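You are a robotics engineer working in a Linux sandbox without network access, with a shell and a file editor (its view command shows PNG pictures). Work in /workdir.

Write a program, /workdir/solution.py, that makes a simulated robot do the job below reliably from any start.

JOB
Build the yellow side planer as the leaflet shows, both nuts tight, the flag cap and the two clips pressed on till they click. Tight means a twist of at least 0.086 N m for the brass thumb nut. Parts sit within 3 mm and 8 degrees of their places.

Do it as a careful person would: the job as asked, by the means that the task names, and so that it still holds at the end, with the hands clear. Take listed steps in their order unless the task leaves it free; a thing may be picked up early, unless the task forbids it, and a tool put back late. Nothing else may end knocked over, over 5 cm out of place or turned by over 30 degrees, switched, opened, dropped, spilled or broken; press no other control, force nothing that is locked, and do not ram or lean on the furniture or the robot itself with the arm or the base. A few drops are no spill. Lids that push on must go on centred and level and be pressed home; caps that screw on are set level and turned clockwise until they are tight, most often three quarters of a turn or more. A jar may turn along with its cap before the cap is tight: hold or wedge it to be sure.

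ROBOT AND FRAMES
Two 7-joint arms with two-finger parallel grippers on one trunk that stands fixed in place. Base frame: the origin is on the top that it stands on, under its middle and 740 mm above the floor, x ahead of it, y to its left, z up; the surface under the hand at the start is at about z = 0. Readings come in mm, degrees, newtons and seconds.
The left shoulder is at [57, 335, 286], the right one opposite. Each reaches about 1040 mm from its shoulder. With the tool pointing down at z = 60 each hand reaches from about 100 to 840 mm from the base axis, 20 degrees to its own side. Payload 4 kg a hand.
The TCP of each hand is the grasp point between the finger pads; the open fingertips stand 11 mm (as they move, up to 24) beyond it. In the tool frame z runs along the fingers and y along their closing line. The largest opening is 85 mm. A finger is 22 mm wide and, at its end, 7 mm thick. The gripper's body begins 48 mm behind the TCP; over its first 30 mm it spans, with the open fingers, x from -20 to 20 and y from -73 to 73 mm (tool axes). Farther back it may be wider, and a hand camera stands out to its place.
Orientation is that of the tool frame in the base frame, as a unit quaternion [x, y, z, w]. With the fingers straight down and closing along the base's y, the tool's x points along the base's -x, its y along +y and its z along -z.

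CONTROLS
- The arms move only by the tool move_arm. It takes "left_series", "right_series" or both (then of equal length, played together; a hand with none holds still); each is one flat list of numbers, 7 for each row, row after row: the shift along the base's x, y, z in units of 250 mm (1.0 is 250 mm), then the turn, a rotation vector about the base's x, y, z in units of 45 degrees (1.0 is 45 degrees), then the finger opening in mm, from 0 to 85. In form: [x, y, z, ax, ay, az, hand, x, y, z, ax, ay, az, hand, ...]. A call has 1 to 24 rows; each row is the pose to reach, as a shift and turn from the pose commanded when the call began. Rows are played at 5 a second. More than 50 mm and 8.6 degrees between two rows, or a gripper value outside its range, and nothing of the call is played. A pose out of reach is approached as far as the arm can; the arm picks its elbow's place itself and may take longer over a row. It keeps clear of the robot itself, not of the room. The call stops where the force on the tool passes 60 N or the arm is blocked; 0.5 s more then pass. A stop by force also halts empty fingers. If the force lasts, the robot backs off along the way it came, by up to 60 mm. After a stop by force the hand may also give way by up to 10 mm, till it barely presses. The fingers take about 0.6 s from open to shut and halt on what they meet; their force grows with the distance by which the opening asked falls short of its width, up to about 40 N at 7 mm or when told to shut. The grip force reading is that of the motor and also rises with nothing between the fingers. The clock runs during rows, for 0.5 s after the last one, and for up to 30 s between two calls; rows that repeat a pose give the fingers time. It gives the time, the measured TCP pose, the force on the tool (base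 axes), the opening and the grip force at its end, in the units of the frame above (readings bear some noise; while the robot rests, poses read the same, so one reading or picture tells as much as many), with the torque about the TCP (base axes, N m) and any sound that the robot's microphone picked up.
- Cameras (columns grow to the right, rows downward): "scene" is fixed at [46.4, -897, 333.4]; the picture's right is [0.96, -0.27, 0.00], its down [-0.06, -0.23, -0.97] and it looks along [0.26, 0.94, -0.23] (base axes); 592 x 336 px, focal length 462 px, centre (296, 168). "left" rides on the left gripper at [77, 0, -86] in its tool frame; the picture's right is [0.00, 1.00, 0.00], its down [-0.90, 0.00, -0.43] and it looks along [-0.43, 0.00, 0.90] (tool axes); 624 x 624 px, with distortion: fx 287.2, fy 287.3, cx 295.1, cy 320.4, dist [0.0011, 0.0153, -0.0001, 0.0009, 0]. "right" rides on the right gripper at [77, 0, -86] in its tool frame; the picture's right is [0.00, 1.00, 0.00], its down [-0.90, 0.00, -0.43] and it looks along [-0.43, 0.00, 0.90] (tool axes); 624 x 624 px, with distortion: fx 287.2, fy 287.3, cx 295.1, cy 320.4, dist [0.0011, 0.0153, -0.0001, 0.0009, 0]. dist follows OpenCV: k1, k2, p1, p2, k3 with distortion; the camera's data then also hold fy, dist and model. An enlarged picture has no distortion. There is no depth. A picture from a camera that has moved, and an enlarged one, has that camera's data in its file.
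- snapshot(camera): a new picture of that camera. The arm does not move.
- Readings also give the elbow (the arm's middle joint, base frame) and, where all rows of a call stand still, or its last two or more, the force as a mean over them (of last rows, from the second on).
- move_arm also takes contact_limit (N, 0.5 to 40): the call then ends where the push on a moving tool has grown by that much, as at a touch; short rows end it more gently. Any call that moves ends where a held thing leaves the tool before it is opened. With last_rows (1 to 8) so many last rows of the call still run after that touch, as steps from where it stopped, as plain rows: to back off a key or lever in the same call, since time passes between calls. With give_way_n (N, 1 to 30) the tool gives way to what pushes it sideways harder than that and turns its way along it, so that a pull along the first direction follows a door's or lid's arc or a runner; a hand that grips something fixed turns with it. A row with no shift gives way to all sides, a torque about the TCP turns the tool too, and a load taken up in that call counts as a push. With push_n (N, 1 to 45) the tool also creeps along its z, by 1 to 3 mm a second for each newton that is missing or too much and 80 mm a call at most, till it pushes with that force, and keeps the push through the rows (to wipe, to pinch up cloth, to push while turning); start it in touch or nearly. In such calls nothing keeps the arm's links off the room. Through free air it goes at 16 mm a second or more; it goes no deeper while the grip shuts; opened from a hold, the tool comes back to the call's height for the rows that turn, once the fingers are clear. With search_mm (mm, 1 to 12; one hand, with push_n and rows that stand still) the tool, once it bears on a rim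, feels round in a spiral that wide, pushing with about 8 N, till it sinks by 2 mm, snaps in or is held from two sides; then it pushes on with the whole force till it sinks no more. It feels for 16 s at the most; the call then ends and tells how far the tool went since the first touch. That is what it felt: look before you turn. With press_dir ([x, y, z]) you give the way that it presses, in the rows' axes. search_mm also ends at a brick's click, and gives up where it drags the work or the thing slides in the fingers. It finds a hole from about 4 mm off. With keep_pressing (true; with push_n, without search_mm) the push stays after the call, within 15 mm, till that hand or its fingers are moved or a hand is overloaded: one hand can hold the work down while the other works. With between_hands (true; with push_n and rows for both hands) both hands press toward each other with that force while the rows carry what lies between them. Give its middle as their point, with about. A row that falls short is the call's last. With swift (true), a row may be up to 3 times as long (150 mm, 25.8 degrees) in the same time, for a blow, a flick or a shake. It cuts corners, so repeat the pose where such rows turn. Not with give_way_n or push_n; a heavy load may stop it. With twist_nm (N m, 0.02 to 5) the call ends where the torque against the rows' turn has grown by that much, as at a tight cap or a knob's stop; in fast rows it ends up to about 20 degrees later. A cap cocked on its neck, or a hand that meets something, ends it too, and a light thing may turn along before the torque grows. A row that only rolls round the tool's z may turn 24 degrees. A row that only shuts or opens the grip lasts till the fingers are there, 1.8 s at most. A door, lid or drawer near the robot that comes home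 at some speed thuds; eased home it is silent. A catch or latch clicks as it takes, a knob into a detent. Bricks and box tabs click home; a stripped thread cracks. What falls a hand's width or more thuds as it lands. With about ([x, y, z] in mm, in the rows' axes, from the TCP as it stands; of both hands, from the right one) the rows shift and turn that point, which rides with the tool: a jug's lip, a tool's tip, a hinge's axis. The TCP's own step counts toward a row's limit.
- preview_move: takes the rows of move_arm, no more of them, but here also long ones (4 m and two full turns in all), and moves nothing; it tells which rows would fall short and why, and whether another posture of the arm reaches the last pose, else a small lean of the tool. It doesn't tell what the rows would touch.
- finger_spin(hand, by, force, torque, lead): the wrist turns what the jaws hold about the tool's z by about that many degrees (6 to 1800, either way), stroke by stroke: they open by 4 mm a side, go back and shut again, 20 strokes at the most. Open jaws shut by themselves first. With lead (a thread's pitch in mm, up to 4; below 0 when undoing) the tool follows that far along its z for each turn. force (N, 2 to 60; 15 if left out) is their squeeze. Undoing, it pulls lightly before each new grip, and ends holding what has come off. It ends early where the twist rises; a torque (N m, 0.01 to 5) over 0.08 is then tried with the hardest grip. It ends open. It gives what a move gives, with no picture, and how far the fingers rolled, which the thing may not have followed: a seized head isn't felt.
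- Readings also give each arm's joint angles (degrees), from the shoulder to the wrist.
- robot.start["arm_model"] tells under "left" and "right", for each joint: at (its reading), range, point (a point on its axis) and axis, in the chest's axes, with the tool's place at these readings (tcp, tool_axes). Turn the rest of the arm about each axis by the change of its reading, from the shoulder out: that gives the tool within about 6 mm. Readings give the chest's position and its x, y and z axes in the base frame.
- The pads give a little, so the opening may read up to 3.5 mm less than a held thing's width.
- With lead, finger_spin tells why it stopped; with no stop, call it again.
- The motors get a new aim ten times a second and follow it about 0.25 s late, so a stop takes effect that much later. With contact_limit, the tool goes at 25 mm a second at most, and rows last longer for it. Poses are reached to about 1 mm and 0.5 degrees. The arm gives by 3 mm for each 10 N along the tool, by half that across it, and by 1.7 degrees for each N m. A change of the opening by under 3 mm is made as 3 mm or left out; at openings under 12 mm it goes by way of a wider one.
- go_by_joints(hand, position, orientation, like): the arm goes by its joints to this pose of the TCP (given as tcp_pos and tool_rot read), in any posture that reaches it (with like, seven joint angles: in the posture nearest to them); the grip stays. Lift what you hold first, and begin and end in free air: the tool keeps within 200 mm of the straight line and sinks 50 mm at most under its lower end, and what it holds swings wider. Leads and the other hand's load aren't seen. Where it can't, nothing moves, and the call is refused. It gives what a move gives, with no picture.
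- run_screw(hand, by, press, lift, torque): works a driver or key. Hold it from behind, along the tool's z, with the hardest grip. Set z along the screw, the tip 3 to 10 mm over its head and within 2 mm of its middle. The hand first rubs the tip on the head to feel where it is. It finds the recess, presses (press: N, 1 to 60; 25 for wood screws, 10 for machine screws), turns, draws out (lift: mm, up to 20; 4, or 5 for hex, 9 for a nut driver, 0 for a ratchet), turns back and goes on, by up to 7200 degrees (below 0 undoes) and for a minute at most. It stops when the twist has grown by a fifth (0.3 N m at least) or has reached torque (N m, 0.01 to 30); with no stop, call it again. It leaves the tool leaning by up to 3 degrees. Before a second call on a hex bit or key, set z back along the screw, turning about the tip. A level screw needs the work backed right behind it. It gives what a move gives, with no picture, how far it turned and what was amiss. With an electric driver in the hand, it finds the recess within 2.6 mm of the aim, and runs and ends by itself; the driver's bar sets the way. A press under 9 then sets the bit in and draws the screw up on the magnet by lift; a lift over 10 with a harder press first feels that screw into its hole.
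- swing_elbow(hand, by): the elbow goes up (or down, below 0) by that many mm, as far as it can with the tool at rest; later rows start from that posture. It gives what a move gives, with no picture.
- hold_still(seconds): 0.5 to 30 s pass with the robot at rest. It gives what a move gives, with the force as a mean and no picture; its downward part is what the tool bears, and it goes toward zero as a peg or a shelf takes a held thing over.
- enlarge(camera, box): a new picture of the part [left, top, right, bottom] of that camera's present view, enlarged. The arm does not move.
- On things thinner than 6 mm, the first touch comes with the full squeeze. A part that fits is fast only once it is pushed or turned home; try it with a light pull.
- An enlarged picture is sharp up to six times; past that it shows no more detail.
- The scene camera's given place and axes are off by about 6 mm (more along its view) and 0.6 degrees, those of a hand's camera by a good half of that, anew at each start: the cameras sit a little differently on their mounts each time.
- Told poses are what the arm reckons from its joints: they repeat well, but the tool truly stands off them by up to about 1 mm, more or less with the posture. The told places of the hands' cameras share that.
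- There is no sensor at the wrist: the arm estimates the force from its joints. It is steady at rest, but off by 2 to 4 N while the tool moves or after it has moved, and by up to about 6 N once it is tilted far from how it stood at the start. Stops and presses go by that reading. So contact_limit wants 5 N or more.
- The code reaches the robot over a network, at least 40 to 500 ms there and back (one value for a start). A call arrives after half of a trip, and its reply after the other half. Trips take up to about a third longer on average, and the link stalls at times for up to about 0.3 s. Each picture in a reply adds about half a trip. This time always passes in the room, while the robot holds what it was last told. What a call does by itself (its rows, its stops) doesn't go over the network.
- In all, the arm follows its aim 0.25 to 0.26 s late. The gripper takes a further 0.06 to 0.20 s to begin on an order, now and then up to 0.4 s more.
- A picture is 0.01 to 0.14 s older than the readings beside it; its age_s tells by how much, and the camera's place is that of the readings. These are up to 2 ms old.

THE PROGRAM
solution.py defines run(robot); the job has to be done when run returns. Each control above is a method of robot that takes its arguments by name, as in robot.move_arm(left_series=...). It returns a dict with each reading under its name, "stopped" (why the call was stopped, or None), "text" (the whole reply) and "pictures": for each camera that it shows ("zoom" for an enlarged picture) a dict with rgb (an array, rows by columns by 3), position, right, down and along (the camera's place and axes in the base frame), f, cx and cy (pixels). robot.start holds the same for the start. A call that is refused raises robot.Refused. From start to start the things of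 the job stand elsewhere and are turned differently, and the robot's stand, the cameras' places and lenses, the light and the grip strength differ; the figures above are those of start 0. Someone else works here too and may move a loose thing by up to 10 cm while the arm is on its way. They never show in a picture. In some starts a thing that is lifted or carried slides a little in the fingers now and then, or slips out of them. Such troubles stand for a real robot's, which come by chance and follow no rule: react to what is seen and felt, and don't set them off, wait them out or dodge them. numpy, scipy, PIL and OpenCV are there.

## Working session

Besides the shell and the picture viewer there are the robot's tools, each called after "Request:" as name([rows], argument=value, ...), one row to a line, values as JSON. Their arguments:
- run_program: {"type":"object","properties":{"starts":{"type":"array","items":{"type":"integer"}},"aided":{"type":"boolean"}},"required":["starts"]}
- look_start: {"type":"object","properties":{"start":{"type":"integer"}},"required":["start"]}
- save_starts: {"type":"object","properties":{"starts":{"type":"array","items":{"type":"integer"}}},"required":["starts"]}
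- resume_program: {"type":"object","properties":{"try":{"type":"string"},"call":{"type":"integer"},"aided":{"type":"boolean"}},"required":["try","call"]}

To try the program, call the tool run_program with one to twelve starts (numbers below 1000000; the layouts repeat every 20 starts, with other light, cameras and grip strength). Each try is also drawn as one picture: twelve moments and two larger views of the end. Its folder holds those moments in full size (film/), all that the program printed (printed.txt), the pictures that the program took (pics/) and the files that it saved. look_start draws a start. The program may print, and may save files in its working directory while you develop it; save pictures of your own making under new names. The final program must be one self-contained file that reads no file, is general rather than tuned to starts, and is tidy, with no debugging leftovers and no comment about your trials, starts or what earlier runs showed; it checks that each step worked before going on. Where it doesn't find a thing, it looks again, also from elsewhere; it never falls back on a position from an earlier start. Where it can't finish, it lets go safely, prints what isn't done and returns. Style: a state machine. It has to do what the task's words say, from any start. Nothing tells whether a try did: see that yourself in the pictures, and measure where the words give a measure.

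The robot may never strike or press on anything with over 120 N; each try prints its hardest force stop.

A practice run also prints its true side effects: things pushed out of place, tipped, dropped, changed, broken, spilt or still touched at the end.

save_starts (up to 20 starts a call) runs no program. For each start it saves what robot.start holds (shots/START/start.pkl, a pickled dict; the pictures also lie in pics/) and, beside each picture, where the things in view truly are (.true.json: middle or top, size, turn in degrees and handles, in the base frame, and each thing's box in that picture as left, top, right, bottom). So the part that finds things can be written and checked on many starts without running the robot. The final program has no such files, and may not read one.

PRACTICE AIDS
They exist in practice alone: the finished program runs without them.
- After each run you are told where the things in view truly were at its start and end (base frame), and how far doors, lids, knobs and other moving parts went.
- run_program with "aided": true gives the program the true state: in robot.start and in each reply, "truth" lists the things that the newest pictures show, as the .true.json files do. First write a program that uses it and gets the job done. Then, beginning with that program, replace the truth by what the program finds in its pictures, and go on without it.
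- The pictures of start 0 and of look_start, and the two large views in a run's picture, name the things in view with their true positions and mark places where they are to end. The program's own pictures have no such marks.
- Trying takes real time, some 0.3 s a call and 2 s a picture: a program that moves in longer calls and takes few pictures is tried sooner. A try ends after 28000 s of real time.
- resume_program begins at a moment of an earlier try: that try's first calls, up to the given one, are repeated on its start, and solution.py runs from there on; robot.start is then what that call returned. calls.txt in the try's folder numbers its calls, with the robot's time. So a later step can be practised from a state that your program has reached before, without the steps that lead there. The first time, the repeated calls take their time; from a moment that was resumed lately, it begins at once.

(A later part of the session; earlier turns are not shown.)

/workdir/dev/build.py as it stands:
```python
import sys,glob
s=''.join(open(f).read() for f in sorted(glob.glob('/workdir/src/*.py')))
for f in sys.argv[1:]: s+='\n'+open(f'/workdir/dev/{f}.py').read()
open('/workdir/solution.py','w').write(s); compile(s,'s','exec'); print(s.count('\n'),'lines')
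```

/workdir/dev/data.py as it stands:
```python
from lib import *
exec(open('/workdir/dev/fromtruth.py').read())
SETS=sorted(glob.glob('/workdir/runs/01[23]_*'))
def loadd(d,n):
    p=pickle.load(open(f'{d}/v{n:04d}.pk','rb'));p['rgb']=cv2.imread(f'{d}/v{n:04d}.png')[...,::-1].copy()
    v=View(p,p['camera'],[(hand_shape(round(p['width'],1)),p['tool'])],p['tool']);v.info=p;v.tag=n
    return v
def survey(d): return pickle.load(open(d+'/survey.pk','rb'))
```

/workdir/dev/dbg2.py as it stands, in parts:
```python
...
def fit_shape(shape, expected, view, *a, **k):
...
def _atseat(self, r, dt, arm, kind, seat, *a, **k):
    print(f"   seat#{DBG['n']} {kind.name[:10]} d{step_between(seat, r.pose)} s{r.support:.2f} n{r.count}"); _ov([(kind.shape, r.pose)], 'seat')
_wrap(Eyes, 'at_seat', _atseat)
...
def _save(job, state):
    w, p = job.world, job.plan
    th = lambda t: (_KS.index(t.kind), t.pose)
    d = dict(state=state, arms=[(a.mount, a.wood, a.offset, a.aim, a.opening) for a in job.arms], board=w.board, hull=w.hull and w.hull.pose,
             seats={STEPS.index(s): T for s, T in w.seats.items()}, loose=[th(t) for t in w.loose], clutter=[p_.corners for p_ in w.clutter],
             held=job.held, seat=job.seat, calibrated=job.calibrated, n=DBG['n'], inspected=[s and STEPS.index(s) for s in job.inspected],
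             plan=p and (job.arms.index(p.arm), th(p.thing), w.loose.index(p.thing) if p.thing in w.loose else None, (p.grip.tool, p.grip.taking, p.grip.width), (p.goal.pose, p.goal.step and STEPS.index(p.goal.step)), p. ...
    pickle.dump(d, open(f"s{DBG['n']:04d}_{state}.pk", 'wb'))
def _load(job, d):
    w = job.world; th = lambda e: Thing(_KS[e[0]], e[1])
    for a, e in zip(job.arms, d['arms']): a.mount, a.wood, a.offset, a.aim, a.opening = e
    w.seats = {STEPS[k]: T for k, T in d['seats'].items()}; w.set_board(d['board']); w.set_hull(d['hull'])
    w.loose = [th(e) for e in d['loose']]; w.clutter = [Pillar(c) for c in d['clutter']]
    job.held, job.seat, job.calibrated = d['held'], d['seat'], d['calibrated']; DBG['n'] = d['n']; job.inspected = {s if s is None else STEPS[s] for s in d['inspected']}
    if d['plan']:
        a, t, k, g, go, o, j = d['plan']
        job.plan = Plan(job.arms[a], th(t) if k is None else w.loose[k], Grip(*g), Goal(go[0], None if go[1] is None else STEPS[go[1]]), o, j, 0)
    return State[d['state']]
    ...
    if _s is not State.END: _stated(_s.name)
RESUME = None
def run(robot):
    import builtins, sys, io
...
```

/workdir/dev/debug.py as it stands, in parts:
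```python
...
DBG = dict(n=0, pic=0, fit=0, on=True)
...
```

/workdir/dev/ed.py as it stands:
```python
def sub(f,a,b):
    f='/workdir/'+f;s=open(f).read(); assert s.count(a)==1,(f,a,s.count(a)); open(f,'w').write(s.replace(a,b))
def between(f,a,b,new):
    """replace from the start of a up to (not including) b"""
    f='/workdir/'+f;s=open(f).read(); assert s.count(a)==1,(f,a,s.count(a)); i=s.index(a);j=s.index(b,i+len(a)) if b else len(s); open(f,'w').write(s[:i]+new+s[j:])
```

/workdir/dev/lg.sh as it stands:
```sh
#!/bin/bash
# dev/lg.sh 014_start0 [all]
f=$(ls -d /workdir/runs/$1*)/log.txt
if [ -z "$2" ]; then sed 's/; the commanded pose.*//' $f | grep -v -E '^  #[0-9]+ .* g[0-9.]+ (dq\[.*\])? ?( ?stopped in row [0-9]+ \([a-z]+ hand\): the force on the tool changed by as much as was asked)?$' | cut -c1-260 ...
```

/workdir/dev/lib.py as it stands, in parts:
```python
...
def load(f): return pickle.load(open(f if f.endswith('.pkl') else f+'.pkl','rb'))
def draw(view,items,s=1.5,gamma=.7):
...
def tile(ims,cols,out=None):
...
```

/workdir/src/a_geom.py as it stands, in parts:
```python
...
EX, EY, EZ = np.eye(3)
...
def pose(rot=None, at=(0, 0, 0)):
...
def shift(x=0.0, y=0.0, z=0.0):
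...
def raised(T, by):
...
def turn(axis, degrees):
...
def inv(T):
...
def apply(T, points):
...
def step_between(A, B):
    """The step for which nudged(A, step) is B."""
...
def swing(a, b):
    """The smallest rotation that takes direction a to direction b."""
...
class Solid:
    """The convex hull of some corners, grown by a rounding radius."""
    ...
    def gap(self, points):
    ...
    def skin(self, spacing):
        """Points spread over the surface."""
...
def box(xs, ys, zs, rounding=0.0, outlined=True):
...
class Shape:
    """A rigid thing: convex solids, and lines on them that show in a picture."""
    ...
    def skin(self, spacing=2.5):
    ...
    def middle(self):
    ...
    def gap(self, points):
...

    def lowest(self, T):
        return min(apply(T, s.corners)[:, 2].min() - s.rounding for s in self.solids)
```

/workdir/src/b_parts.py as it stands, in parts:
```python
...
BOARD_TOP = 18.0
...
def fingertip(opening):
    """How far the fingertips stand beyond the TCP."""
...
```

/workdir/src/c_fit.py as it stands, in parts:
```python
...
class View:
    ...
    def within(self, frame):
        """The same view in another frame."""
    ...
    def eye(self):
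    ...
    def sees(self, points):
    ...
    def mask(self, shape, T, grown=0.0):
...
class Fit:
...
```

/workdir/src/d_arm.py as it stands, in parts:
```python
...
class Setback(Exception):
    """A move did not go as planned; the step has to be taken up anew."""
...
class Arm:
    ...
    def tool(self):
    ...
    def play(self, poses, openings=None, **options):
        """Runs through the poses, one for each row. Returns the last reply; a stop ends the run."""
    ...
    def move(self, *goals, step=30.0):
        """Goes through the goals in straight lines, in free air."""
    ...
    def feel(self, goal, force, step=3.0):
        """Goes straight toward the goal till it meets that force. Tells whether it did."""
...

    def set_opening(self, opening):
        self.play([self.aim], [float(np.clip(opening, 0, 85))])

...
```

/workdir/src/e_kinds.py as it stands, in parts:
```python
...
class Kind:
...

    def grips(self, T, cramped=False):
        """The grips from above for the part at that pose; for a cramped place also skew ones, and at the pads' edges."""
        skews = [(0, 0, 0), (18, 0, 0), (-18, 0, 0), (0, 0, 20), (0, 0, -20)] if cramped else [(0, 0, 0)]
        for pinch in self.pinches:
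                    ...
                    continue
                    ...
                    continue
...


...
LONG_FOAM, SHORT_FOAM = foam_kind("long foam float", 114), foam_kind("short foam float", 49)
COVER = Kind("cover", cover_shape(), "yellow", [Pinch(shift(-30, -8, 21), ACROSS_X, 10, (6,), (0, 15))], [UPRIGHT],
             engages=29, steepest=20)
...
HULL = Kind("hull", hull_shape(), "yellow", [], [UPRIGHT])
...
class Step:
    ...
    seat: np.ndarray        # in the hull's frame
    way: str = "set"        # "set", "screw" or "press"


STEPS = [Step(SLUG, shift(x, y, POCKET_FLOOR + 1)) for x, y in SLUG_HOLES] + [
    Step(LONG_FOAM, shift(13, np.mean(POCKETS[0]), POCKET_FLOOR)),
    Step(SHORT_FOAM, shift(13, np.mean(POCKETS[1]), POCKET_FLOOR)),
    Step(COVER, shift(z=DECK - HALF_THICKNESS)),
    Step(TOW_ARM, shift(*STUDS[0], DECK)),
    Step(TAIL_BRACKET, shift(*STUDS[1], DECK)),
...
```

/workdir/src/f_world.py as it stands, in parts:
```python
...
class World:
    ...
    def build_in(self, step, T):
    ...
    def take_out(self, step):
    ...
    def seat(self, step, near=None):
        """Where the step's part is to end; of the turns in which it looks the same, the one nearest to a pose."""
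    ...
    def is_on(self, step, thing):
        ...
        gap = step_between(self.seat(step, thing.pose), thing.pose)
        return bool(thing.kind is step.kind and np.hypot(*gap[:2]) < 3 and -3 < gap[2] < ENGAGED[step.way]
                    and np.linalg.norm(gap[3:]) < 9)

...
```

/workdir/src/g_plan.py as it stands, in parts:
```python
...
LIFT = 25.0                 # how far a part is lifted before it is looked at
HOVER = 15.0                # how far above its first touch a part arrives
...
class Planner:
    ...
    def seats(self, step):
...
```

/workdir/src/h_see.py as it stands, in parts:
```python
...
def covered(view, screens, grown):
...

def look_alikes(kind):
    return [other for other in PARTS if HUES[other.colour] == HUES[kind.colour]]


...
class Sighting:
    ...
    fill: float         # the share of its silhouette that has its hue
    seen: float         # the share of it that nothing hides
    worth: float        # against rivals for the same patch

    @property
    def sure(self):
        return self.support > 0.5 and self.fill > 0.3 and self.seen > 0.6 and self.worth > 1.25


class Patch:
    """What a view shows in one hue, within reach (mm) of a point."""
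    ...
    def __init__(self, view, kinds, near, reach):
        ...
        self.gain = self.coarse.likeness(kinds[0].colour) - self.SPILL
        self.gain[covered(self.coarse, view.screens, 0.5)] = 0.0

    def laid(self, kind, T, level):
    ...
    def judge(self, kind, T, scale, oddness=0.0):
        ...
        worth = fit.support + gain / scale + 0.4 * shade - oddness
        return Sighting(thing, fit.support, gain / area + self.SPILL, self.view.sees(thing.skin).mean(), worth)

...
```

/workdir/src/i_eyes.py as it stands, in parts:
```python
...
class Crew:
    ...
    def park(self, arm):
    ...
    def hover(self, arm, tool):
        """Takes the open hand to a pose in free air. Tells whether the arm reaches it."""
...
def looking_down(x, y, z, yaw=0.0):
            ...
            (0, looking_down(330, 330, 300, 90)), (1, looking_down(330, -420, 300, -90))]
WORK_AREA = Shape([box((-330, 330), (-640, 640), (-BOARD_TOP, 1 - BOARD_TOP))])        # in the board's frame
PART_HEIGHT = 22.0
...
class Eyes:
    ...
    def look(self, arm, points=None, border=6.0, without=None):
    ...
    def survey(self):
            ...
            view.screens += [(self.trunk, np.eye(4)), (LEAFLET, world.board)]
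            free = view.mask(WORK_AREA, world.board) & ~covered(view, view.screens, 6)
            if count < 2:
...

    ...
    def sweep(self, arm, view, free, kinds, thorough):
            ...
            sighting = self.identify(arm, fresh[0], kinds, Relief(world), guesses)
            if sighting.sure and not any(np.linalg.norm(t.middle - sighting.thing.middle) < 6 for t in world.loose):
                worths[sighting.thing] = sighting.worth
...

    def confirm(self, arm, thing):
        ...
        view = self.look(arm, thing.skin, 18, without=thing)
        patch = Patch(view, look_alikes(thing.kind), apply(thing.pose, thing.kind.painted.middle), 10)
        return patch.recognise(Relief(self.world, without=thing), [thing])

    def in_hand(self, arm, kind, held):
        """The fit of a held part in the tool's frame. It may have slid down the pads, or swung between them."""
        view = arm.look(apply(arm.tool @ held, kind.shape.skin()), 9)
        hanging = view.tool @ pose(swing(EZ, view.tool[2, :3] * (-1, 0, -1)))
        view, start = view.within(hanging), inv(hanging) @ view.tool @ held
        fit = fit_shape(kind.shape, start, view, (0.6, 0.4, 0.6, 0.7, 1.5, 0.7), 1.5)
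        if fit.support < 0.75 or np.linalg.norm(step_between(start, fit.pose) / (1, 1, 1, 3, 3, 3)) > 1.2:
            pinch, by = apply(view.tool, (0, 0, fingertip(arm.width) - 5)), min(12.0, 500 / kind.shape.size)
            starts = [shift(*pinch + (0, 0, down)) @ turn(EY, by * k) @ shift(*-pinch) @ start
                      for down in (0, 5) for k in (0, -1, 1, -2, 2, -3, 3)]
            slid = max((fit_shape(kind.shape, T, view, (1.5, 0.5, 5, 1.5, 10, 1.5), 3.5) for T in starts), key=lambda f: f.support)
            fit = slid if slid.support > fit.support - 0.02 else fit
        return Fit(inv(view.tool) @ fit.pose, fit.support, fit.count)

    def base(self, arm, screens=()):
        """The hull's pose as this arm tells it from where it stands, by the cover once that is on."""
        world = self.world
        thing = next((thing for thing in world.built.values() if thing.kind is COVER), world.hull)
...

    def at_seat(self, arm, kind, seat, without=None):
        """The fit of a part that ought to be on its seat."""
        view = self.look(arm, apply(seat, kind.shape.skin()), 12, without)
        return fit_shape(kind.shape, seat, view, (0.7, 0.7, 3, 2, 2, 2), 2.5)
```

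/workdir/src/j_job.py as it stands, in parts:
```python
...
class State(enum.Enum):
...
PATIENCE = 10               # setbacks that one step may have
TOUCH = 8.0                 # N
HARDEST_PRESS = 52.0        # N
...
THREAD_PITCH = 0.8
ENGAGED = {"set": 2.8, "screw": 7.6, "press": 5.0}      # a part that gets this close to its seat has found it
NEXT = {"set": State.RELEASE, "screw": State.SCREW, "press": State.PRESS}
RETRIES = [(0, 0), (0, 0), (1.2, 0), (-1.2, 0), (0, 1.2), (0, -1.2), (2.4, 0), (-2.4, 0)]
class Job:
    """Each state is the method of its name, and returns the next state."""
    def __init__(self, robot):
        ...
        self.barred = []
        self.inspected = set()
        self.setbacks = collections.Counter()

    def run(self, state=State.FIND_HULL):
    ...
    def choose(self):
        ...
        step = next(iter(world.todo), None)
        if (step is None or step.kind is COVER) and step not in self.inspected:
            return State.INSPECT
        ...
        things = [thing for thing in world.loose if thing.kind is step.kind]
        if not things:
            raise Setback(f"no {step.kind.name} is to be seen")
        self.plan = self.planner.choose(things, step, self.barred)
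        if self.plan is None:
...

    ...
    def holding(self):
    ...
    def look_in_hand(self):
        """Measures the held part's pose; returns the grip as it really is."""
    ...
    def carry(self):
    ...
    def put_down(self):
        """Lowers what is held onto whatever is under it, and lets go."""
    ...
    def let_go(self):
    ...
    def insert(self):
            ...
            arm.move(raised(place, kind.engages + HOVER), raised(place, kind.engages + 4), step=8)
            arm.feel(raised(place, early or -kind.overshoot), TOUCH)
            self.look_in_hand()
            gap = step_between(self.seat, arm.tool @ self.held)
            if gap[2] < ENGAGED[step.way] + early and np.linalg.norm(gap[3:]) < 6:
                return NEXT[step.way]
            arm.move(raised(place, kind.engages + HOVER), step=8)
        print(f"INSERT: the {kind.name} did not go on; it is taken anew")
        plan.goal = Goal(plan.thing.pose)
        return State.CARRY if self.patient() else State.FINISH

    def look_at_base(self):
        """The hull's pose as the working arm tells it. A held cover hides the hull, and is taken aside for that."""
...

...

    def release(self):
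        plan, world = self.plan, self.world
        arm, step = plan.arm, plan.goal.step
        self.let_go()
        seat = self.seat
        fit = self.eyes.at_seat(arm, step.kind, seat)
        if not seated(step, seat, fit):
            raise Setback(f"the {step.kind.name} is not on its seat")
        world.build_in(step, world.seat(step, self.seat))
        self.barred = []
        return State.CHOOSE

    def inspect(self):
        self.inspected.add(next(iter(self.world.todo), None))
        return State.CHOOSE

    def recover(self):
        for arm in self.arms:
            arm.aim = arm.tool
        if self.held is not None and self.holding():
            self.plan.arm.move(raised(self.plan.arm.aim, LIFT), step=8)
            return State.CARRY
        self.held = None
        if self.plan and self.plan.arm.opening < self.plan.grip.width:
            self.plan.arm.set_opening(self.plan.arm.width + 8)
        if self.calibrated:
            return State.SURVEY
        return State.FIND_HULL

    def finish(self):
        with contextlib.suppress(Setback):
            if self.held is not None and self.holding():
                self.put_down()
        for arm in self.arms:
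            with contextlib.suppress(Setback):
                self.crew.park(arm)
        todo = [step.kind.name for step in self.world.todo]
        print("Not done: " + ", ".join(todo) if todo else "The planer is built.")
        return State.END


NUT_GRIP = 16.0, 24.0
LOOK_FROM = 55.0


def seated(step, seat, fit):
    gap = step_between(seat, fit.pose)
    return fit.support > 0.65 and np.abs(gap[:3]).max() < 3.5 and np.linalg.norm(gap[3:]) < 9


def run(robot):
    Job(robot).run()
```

```bash
cd /workdir && cat > /tmp/e1.py <<'EOF'
import sys; sys.path.insert(0,'/workdir/dev')
from ed import *
# squashed shapes
sub('src/a_geom.py','''    def lowest(self, T):
''','''    def squashed(self, across, width):
        """The shape as it looks when it is pinched to that width along a direction."""
        scale = np.eye(3) - np.outer(across, across) * (1 - width / np.ptp(self.skin() @ across))
        return Shape([Solid(s.corners @ scale, s.rounding, s.outlined) for s in self.solids],
                     [np.c_[self.marks[:, :3] @ scale, self.marks[:, 3:]]])

    def lowest(self, T):
''')
sub('src/h_see.py','''        self.gain[covered(self.coarse, view.screens, 0.5)] = 0.0
''','''        self.gain[covered(self.coarse, blanks(view, kinds[0].colour), 0.5)] = 0.0
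''')
sub('src/h_see.py','''def look_alikes(kind):''','''def blanks(view, colour):
    """The view's screens, less the hull and the cover where a part of that colour would show as it lies on them."""
    return [(shape, T) for shape, T in view.screens if colour == HULL.colour or shape not in (HULL.shape, COVER.shape)]


def look_alikes(kind):''')
sub('src/h_see.py','''        return Sighting(thing, fit.support, gain / area + self.SPILL, self.view.sees(thing.skin).mean(), worth)''',
'''        seen = self.view.sees(thing.skin[thing.skin[:, 2] > thing.middle[2]]).mean()
        return Sighting(thing, fit.support, gain / area + self.SPILL, seen, worth)''')
sub('src/h_see.py','the share of it that nothing hides','the share of its upper half that nothing hides')
sub('src/i_eyes.py','''patch = Patch(view, look_alikes(thing.kind), apply''','''patch = Patch(view, [thing.kind], apply''')
between('src/i_eyes.py','    def in_hand(self','    def base(self','''    def in_hand(self, arm, kind, held):
        """The fit of a held part in the tool's frame. It may have slid down the pads, or swung between them."""
        shape = kind.shape.squashed(held[1, :3], arm.width) if kind.soft else kind.shape
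        view = self.look(arm, apply(arm.tool @ held, shape.skin()), 9)
        hanging = view.tool @ pose(swing(EZ, view.tool[2, :3] * (-1, 0, -1)))
        view, start = view.within(hanging), inv(hanging) @ view.tool @ held
        fit = fit_shape(shape, start, view, (0.6, 0.4, 0.6, 0.7, 1.5, 0.7), 1.5)
        if fit.support < 0.8 or np.linalg.norm(step_between(start, fit.pose) / (1, 1, 1, 3, 3, 3)) > 1.2:
            pinch, by = apply(view.tool, (0, 0, fingertip(arm.width) - 5)), min(12.0, 500 / shape.size)
            starts = [shift(*pinch + (0, 0, down)) @ turn(EY, by * k) @ shift(*-pinch) @ start
                      for down in (0, 5) for k in (0, -1, 1, -2, 2, -3, 3)]
            fits = [fit] + [fit_shape(shape, T, view, (1.5, 0.5, 5, 1.5, 10, 1.5), 3.5) for T in starts]
            moved = [np.linalg.norm(apply(f.pose, shape.skin()) - apply(start, shape.skin()), axis=1).mean() for f in fits]
            fit = fits[np.argmax([f.support - 0.025 * min(by, 4.0) for f, by in zip(fits, moved)])]
        return Fit(inv(view.tool) @ fit.pose, fit.support, fit.count)

''')
sub('src/e_kinds.py','''    def grips(self, T, cramped=False):''','''    @property
    def soft(self):
        return self.squeeze < 10

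    def grips(self, T, cramped=False):''')
sub('src/i_eyes.py','''WORK_AREA = Shape([box((-330, 330), (-640, 640), (-BOARD_TOP, 1 - BOARD_TOP))])        # in the board's frame''',
'''WORK_AREA = Shape([box((30, 680), (-650, 540), (0, 1))])''')
sub('src/i_eyes.py','view.mask(WORK_AREA, world.board)','view.mask(WORK_AREA, np.eye(4))')
sub('src/i_eyes.py','''            if sighting.sure and not any(''','''            inside = WORK_AREA.gap(sighting.thing.middle[None] * (1, 1, 0))[0] < 1
            if sighting.sure and inside and not any(''')
EOF
python3 /tmp/e1.py && cat > dev/t_foam.py <<'EOF'
from data import *
d='/workdir/runs/017_start21'
ims=[]
for n,s in ((137,136),(142,140),(145,140)):
    st=pickle.load(open(f'{d}/s0136_CARRY.pk','rb')); v=loadd(d,n); held=st['held']
    for w in (0,1,2,3):
        sh=LONG_FOAM.shape.squashed(held[1,:3],v.info['width']+w)
        f=fit_shape(sh,held,v.within(v.tool),(.6,.4,.6,.7,1.5,.7),1.5); print(n,w,step_between(held,f.pose),round(f.support,2),f.count)
        if w==0: ims.append(draw(v,[(sh,v.tool@f.pose)],.8))
tile(ims,3,'/workdir/v/m.jpg')
EOF
python3 dev/t_foam.py
```

```text
137 0 [-0.78  0.03  0.75 -0.1   0.29  0.09] 0.98 194
137 1 [-0.6   0.03  0.22  0.69 -0.11 -0.37] 0.62 186
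137 2 [-0.46 -0.52  0.06  0.15 -0.92 -0.4 ] 0.59 181
137 3 [-0.48  0.08 -0.18  0.17 -0.39 -0.04] 0.49 175
142 0 [-0.75  0.01  0.97 -0.08  0.11  0.09] 0.97 194
142 1 [-0.56 -0.56  0.18 -0.39 -0.   -0.11] 0.77 188
142 2 [-0.44 -0.4   0.18  0.36 -0.8  -0.43] 0.58 180
142 3 [-0.51  0.13 -0.09  0.29  0.07 -0.03] 0.5 175
145 0 [-0.75  0.04  0.97 -0.11  0.11  0.06] 0.97 194
145 1 [-0.47  0.08  0.12  0.8  -0.51 -0.34] 0.56 186
145 2 [-0.43 -0.56  0.18  0.09 -0.94 -0.34] 0.58 181
145 3 [-0.49 -0.08 -0.08 -0.09 -0.12 -0.02] 0.45 175
```

View /workdir/v/m.jpg

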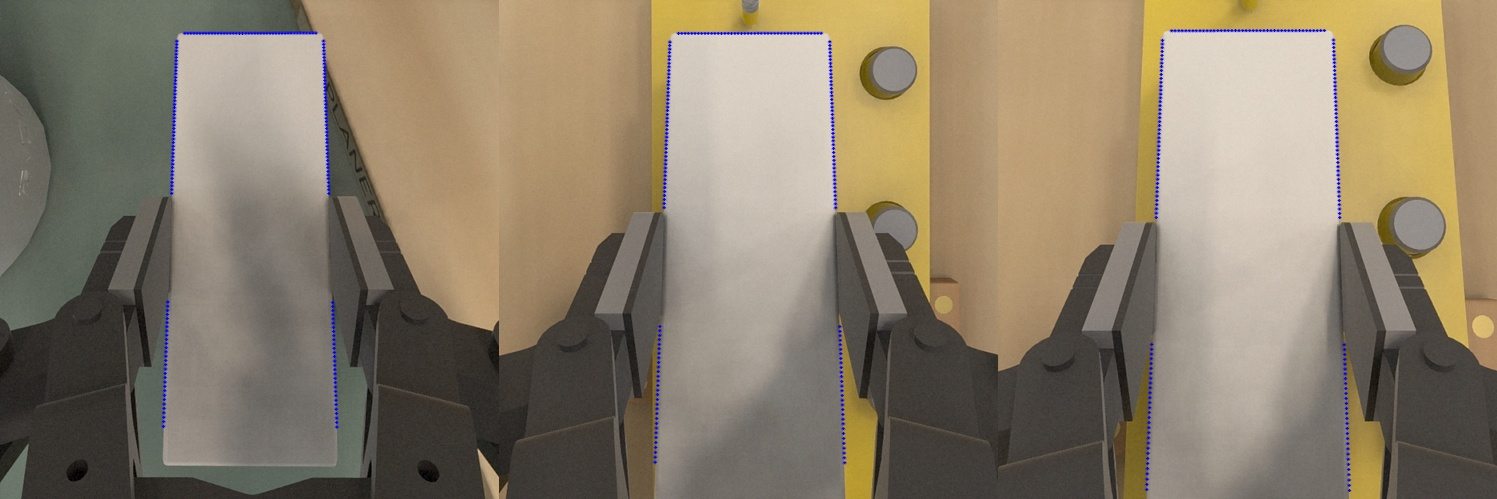

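```bash
cd /workdir && sed -n '105,114p' runs/017_start24/calls.txt | cut -c1-150; ls runs/017_start24/s01[01]*; cat > dev/exp8.py <<'EOF'
RESUME='/workdir/runs/017_start24/s0110_INSERT.pk'
def _insert(self):
    plan, world = self.plan, self.world
    arm, kind, step = plan.arm, plan.thing.kind, plan.goal.step
    hull = self.look_at_base(); grip = self.look_in_hand()
    plan.goal.pose = world.seat(step, plan.goal.pose)
    self.seat = hull @ inv(world.hull.pose) @ plan.goal.pose
    for mode, off in [('f', (1, 0)), ('f', (-1, 0)), ('f', (0, 1)), ('f', (0, -1)), ('f', (1.6, 0)), ('f', (0, 1.6)), ('s', (2, 0)), ('s', (0, -3)), ('s', (-2.5, 2.5)), ('s', (0, 0))]:
        place = shift(*off) @ self.seat @ grip.tool
        print('----', mode, off)
        arm.move(raised(place, kind.engages + HOVER), raised(place, kind.engages + 4), step=8)
        arm.feel(raised(place, -kind.overshoot), TOUCH)
        if mode == 'f' and arm.tool[2, 3] - place[2, 3] > 3: arm.feel(raised(place, -6), 20)
        if mode == 's':
            r = arm.play([arm.aim], push_n=12, search_mm=4, press_dir=[0, 0, -1]); print('   after', step_between(place, arm.tool), r['text'][-400:].replace('\n', ' | '))
        arm.move(raised(arm.aim, 14), step=8)
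        grip = self.look_in_hand()
    return State.END
Job.insert = _insert
EOF
python3 dev/build.py debug dbg2 exp8
```

```text
105 283.6 s move_arm
106 286.0 s move_arm
107 287.2 s move_arm
108 288.7 s move_arm
109 288.8 s enlarge
110 292.4 s move_arm
111 292.6 s enlarge
112 293.0 s enlarge
113 294.3 s move_arm
114 296.1 s move_arm
runs/017_start24/s0104_GRASP.pk
runs/017_start24/s0108_CARRY.pk
runs/017_start24/s0110_INSERT.pk
2255 lines
```

Request:
resume_program(try="017_start24", call=110)

```text
start 24: the program ran to its end; ended at 368 s after 49 calls; force stops 0; side effects: pl slug4 is still touched; picture: runs/018_start24/film.png
truly, at the start (base frame, mm): ballast slug middle [273.0, 238.0, 27.0], turned 59.0 degrees; ballast slug middle [211.0, 276.0, 27.0], turned -62.0 degrees; short foam float middle [335.0, 300.0, 27.0], turned -90.0 degrees; long foam float middle [335.0, 180.0, 27.0], turned -90.0 degrees; planer cover middle [455.0, 205.0, 33.0], turned -90.0 degrees; tow arm middle [321.0, -199.0, 48.0], turned -4.0 degrees; tail bracket middle [315.0, -346.0, 34.0], turned -60.0 degrees; strike flag middle [376.0, -294.0, 31.0], turned -180.0 degrees; red release clip middle [178.0, -275.0, 7.0], turned 137.0 degrees; blue release clip middle [192.0, -380.0, 16.0], turned -117.0 degrees; brass thumb nut middle [400.0, 11.0, 25.0], turned -171.0 degrees; brass thumb nut middle [224.0, -164.0, 25.0], turned -176.0 degrees; flag cap middle [245.0, -196.0, 24.0], turned -54.0 degrees; planer leaflet middle [638.0, -84.0, 133.0], turned -90.0 degrees; planer hull middle [330.0, -40.0, 39.0], turned -90.0 degrees; planer project board middle [360.0, -40.0, 14.0], turned -90.0 degrees
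truly, at the end (base frame, mm): ballast slug middle [300.0, -130.0, 31.0], turned -3.0 degrees; ballast slug middle [300.0, -80.0, 31.0], turned 64.0 degrees; ballast slug middle [211.0, 276.0, 27.0], turned -62.0 degrees; ballast slug middle [300.0, -31.0, 45.0], turned -79.0 degrees; short foam float middle [335.0, 300.0, 27.0], turned -90.0 degrees; long foam float middle [335.0, 180.0, 27.0], turned -90.0 degrees; planer cover middle [455.0, 205.0, 33.0], turned -90.0 degrees; tow arm middle [320.0, -199.0, 48.0], turned -4.0 degrees; tail bracket middle [315.0, -346.0, 34.0], turned -60.0 degrees; strike flag middle [376.0, -294.0, 31.0], turned -180.0 degrees; red release clip middle [178.0, -275.0, 7.0], turned 137.0 degrees; blue release clip middle [192.0, -380.0, 16.0], turned -118.0 degrees; brass thumb nut middle [400.0, 11.0, 25.0], turned -171.0 degrees; brass thumb nut middle [224.0, -164.0, 25.0], turned -177.0 degrees; flag cap middle [245.0, -196.0, 24.0], turned -54.0 degrees; planer hull middle [330.0, -40.0, 39.0], turned -90.0 degrees
calls 159 pics 12 real 192s cpu 2s
```

```bash
cd /workdir && dev/lg.sh 018 all | cut -c1-330 | grep -v -E "move_a[0-9]+ r  p"
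```

```text
   base#111 d[ 0.1  0.3 -0.1 -0.   0.  -0.1] s0.99/0.99 n485
   inhand#112 d[ 0.1 -0.  -0.   0.1  0.5  0. ] s0.96 n117 w14.9 0.1s
---- f (1, 0)
  #114 t296 move_a6 r {'contact_limit': 8.0} p[299.  -28.1  68.3] F[-0.9 -1.1 -0.3] M[0.1, -0.09, 0.13] w14.9 g39.0  stopped in row 5 (right hand): the force on the tool changed by as much as was asked
   feel#114 hit d[-0.1  0.2 11.9  0.  -0.2 -0.2] F[-0.9 -1.1 -0.3]
  #115 t298 move_a6 r {'contact_limit': 20} p[299.2 -27.7  59.1] F[-1.9 -2.8 14.5] M[0.22, 0.06, 0.14] w14.9 g39.2  
   feel#115 free d[ 0.1  0.6  6.2  0.2 -0.1 -0.2] F[-1.9 -2.8 14.5]
   inhand#117 d[0.1 0.1 0.  0.1 0.7 0. ] s0.90 n101 w14.9 0.1s
---- f (-1, 0)
  #119 t302 move_a6 r {'contact_limit': 8.0} p[297.5 -28.3  68.6] F[ 0.6 -1.8  0. ] M[0.26, 0.29, 0.25] w14.9 g39.1  stopped in row 4 (right hand): the force on the tool changed by as much as was asked
   feel#119 hit d[ 0.1  0.1 12.1 -0.3 -0.1 -0.2] F[ 0.6 -1.8  0. ]
  #120 t304 move_a6 r {'contact_limit': 20} p[299.  -28.5  57.9] F[ 1.4 -2.5 12. ] M[0.0, -0.11, 0.12] w14.9 g38.8  
   feel#120 free d[ 1.6 -0.1  4.9 -0.  -0.3 -0.3] F[ 1.4 -2.5 12. ]
   inhand#122 d[-1.1  0.3 -2.2 -0.9 -6.1 -0.1] s0.95 n119 w14.9 0.5s
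---- f (0, 1)
  #124 t309 move_a6 r {'contact_limit': 8.0} p[296.4 -26.2  57.1] F[-1.2 -3.4  8. ] M[0.18, 0.21, 0.23] w14.9 g38.9  
   feel#124 free d[-0.1 -0.4  3.  -0.3 -0.1 -0.1] F[-1.2 -3.4  8. ]
   inhand#126 d[ 0.  -0.  -0.1 -0.1  0.  -0. ] s0.95 n118 w14.9 0.1s
---- f (0, -1)
  #128 t314 move_a6 r {'contact_limit': 8.0} p[296.3 -27.4  56.9] F[-0.7 -1.4  0.6] M[0.16, 0.13, 0.29] w14.9 g38.9  stopped in row 6 (right hand): the force on the tool changed by as much as was asked
   feel#128 hit d[-0.1  0.5  2.9 -0.3  0.1 -0.1] F[-0.7 -1.4  0.6]
   inhand#130 d[-0.   0.1 -0.  -0.2 -0.1 -0. ] s0.96 n120 w14.9 0.1s
---- f (1.6, 0)
  #132 t319 move_a6 r {'contact_limit': 8.0} p[297.6 -26.8  57.3] F[-0.9 -1.3  2.2] M[0.29, 0.06, 0.07] w14.9 g38.6  stopped in row 6 (right hand): the force on the tool changed by as much as was asked
   feel#132 hit d[-0.4  0.1  3.3  0.   0.1 -0.1] F[-0.9 -1.3  2.2]
   inhand#134 d[-0.   0.  -0.  -0.2 -0.  -0. ] s0.95 n119 w14.9 0.1s
---- f (0, 1.6)
  #136 t323 move_a6 r {'contact_limit': 8.0} p[296.5 -25.2  67.1] F[-1.1 -1.8  0.5] M[0.12, -0.03, 0.14] w14.9 g39.5  stopped in row 4 (right hand): the force on the tool changed by as much as was asked
   feel#136 hit d[ 0.2  0.1 13.1 -0.1  0.2 -0.2] F[-1.1 -1.8  0.5]
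  #137 t325 move_a6 r {'contact_limit': 20} p[296.5 -25.2  66.6] F[-1.6 -1.3  0.8] M[0.1, -0.18, 0.1] w14.9 g39.2  stopped in row 5 (right hand): the force on the tool changed by as much as was asked
   feel#137 hit d[ 0.2  0.1 16.1 -0.1  0.2 -0.2] F[-1.6 -1.3  0.8]
   inhand#139 d[-0.1 -0.2 -0.2  0.2 -0.   0. ] s0.92 n117 w14.9 0.1s
---- s (2, 0)
  #141 t330 move_a6 r {'contact_limit': 8.0} p[297.7 -27.2  57.2] F[-1.2 -1.6  1.2] M[0.22, -0.09, 0.25] w14.9 g38.9  stopped in row 6 (right hand): the force on the tool changed by as much as was asked
   feel#141 hit d[-0.6 -0.2  3.3  0.1  0.1 -0.1] F[-1.2 -1.6  1.2]
  #142 t337 move_a1 r {'push_n': 12, 'search_mm': 4, 'press_dir': [0, 0, -1]} p[295.1 -27.5  57.3] F[ 0.5 -0.5  0.5] M[-0.12, 0.13, 0.05] w14.9 g38.6  the right tool went since the first touch: [-2.5, -0.7, 0.2] | stopped in row 1 (right hand): it sank and bears again, or is held from two sides
   after [-3.2 -0.5  0.9 -0.3 -0.8 -0.1] 28.9, -103.0] | right_elbow: [175.0, -133.0, 640.1] | right joints allow a turn about the tool's z of: [140.0, -340.0] | the right tool went since the first touch: [-2.5, -0.7, 0.2] | chest position: [-0.0, 0.1, 285.9] | chest axes: [[1.0, 0.0, 0.0], [0.0, 1.
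   inhand#144 d[ 0.1 -0.1 -0.1  0.2  0.   0. ] s0.91 n116 w14.9 0.1s
---- s (0, -3)
  #146 t341 move_a6 r {'contact_limit': 8.0} p[296.1 -30.1  66.8] F[-1.2 -1.3  1.2] M[0.26, -0.09, 0.2] w14.9 g38.9  stopped in row 4 (right hand): the force on the tool changed by as much as was asked
   feel#146 hit d[-0.2 -0.1 13.   0.4  0.2 -0.2] F[-1.2 -1.3  1.2]
  #147 t346 move_a1 r {'push_n': 12, 'search_mm': 4, 'press_dir': [0, 0, -1]} p[296.3 -28.1  56.8] F[-1.2 -1.4  1.2] M[0.29, -0.25, 0.26] w14.9 g39.0  the right tool went since the first touch: [0.2, 2.0, -9.9] | stopped in row 1 (right hand): it sank and bears again, or is held from two sides
   after [0.  1.9 0.5 0.3 0.9 0.1] , 30.1, -99.7] | right_elbow: [184.0, -137.0, 639.1] | right joints allow a turn about the tool's z of: [140.0, -340.0] | the right tool went since the first touch: [0.2, 2.0, -9.9] | chest position: [-0.0, 0.1, 285.9] | chest axes: [[1.0, 0.0, 0.0], [0.0, 1.0, 0.0
   inhand#149 d[ 0.2  0.  -0.1  0.   0.6 -0. ] s0.90 n116 w14.9 0.1s
---- s (-2.5, 2.5)
  #151 t350 move_a6 r {'contact_limit': 8.0} p[293.9 -24.3  66.4] F[ 0.6 -1.2  1.2] M[0.11, 0.11, 0.1] w14.9 g39.8  stopped in row 4 (right hand): the force on the tool changed by as much as was asked
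   feel#151 hit d[-0.   0.3 12.7 -0.3 -0.   0.2] F[ 0.6 -1.2  1.2]
  #152 t356 move_a1 r {'push_n': 12, 'search_mm': 4, 'press_dir': [0, 0, -1]} p[295.6 -28.3  57.1] F[ 0.2 -2.   0.4] M[0.26, -0.18, 0.06] w14.9 g38.5  the right tool went since the first touch: [1.6, -4.4, -9.5] | stopped in row 1 (right hand): it sank and bears again, or is held from two sides
   after [ 1.7 -3.7  0.9 -0.1  0.   0.1] 29.5, -100.0] | right_elbow: [180.9, -135.9, 638.9] | right joints allow a turn about the tool's z of: [140.0, -340.0] | the right tool went since the first touch: [1.6, -4.4, -9.5] | chest position: [-0.0, 0.1, 285.9] | chest axes: [[1.0, 0.0, 0.0], [0.0, 1.
   inhand#154 d[ 0.2 -0.1  0.1 -0.3  0.1 -0. ] s0.92 n116 w14.9 0.1s
---- s (0, 0)
  #156 t361 move_a6 r {'contact_limit': 8.0} p[296.3 -26.2  66.5] F[ 0.4 -1.3  1. ] M[0.07, 0.16, 0.19] w14.9 g38.3  stopped in row 4 (right hand): the force on the tool changed by as much as was asked
   feel#156 hit d[ 0.1  0.9 12.7  0.1 -0.1  0.1] F[ 0.4 -1.3  1. ]
  #157 t367 move_a1 r {'push_n': 12, 'search_mm': 4, 'press_dir': [0, 0, -1]} p[298.  -29.2  56.7] F[ 0.2 -0.2  1. ] M[0.23, 0.32, 0.22] w14.9 g39.1  the right tool went since the first touch: [1.9, -3.1, -9.5] | stopped in row 1 (right hand): it sank and bears again, or is held from two sides
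   after [ 1.8 -2.1  0.4  0.5  1.   0.3]  29.3, -97.4] | right_elbow: [188.0, -141.9, 639.9] | right joints allow a turn about the tool's z of: [140.0, -340.0] | the right tool went since the first touch: [1.9, -3.1, -9.5] | chest position: [-0.0, 0.1, 285.9] | chest axes: [[1.0, 0.0, 0.0], [0.0, 1.
   inhand#159 d[-0.1  0.1 -0.2  0.3  0.3  0. ] s0.93 n116 w14.9 0.1s
```

```bash
cd /workdir && cat > /tmp/e2.py <<'EOF'
import sys; sys.path.insert(0,'/workdir/dev')
from ed import *
sub('src/d_arm.py','''    def set_opening(self, opening):''','''    def search(self):
        """Feels round, from a rim that a held part bears on, till the part sinks."""
        self.play([self.aim], push_n=12, search_mm=4, press_dir=[0, 0, -1])

    def set_opening(self, opening):''')
sub('src/e_kinds.py','''    way: str = "set"        # "set", "screw" or "press"
''','''    way: str = "set"        # "set", "screw" or "press"

    @property
    def leeway(self):
        """A part that gets this close above its seat has found it."""
        return {"set": 2.8, "screw": 7.6, "press": 5.0}[self.way]
''')
sub('src/f_world.py','ENGAGED[step.way]','step.leeway')
sub('src/j_job.py','''ENGAGED = {"set": 2.8, "screw": 7.6, "press": 5.0}      # a part that gets this close to its seat has found it
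''','''NUT_GRIP = 16.0, 24.0       # the openings with which a nut is held and let go
LOOK_FROM = 55.0            # how far above a grip the hand stops for a close look
''')
sub('src/j_job.py','''NUT_GRIP = 16.0, 24.0
LOOK_FROM = 55.0


def seated(step, seat, fit):
    gap = step_between(seat, fit.pose)
    return fit.support > 0.65 and np.abs(gap[:3]).max() < 3.5 and np.linalg.norm(gap[3:]) < 9


''','')
between('src/i_eyes.py','    def at_seat(self',None,'''    def at_seat(self, arm, kind, seat, without=None):
        """Whether a part is seen on its seat."""
        view = self.look(arm, apply(seat, kind.shape.skin()), 12, without)
        fit = fit_shape(kind.shape, seat, view, (0.7, 0.7, 3, 2, 2, 2), 2.5)
        gap = step_between(seat, fit.pose)
        return fit.support > 0.65 and np.abs(gap[:3]).max() < 3.5 and np.linalg.norm(gap[3:]) < 9
''')
sub('dev/dbg2.py','''    print(f"   seat#{DBG['n']} {kind.name[:10]} d''','''    ok, r = r, _fits[-1][2]
    print(f"   seat#{DBG['n']} {'' if ok else 'BAD '}{kind.name[:10]} d''')
sub('dev/dbg2.py',"inspected=[s and STEPS.index(s) for s in job.inspected]","inspected=[(s and STEPS.index(s), n) for s, n in job.inspections.items()]")
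sub('dev/dbg2.py',"job.inspected = {s if s is None else STEPS[s] for s in d['inspected']}","job.inspections.update({s if s is None else STEPS[s]: n for s, n in d['inspected']})")
sub('dev/dbg2.py',"RESUME = None\n","RESUME = None; PATIENCE = 4\n")
sub('src/j_job.py','''        self.inspected = set()
''','''        self.inspections = collections.Counter()
''')
sub('src/j_job.py','and step not in self.inspected:','and self.inspections[step] < INSPECTIONS:')
sub('src/j_job.py','''TOUCH = 8.0 ''','''INSPECTIONS = 3             # at most, before the cover and at the end
TOUCH = 8.0 ''')
sub('src/j_job.py','''        if not things:
            raise''','''        if not things:
            world.loose = []
            raise''')
between('src/j_job.py','''            arm.feel(raised(place, early or -kind.overshoot), TOUCH)
''','''        print(f"INSERT''','''            arm.feel(raised(place, early or -kind.overshoot), TOUCH)
            if self.engaged(early):
                return NEXT[step.way]
            if not kind.soft and np.hypot(*apply(grip.tool, (0, 0, fingertip(grip.width) - 5))[:2]) < 12:
                arm.search()
                if self.engaged(early):
                    return NEXT[step.way]
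            arm.move(raised(arm.aim, place[2, 3] - arm.aim[2, 3] + kind.engages + HOVER), step=8)
''')
sub('src/j_job.py','''    def look_at_base(self):''','''    def engaged(self, early):
        """Whether the held part has found its seat."""
        self.look_in_hand()
        gap = step_between(self.seat, self.plan.arm.tool @ self.held)
        return gap[2] < self.plan.goal.step.leeway + early and np.linalg.norm(gap[3:]) < 6

    def look_at_base(self):''')
between('src/j_job.py','    def release(self):','def run(robot)','''    def release(self):
        plan, world = self.plan, self.world
        arm, step = plan.arm, plan.goal.step
        self.let_go()
        if step.way != "set":
            self.seat = self.eyes.base(arm, [(step.kind.shape, self.seat)]) @ inv(world.hull.pose) @ world.seat(step, self.seat)
        if not self.eyes.at_seat(arm, step.kind, self.seat):
            raise Setback(f"the {step.kind.name} is not on its seat")
        world.build_in(step, world.seat(step, self.seat))
        self.barred = []
        return State.CHOOSE

    def inspect(self):
        """Looks over what the cover is about to hide or, at the end, over the parts on top."""
        world, arm = self.world, self.plan.arm
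        stage = next(iter(world.todo), None)
        self.inspections[stage] += 1
        if not self.crew.hover(arm, looking_down(*world.hull.pose[:2, 3], 190)):
            raise Setback(f"the {arm.name} arm does not reach over the hull")
        hull = self.eyes.base(arm)
        amiss = [step for step, seat in world.seats.items() if (stage or step.way == "press")
                 and not self.eyes.at_seat(arm, step.kind, hull @ seat, world.built[step])]
        for step in amiss:
            world.take_out(step)
        if amiss:
            raise Setback("no longer on its seat: " + ", ".join(step.kind.name for step in amiss))
        self.inspections[stage] = INSPECTIONS
        return State.CHOOSE

    def recover(self):
        for arm in self.arms:
            arm.aim = arm.tool
        if self.held is not None and self.holding():
            self.plan.arm.move(raised(self.plan.arm.aim, LIFT), step=8)
            return State.CARRY
        self.unhand()
        return State.SURVEY if self.calibrated else State.FIND_HULL

    def unhand(self):
        """Opens fingers that are shut on nothing, or on something that they do not carry."""
        self.held = None
        if self.plan and self.plan.arm.opening < self.plan.grip.width:
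            self.plan.arm.set_opening(max(self.plan.arm.width, self.plan.grip.width) + 8)

    def finish(self):
        with contextlib.suppress(Setback):
            if self.held is not None and self.holding():
                self.put_down()
        with contextlib.suppress(Setback):
            self.unhand()
        for arm in self.arms:
            with contextlib.suppress(Setback):
                self.crew.park(arm)
        todo = [step.kind.name for step in self.world.todo]
        print("Not done: " + ", ".join(todo) if todo else "The planer is built.")
        return State.END


''')
EOF
python3 /tmp/e2.py && python3 dev/build.py debug dbg2
```

```text
2266 lines
```

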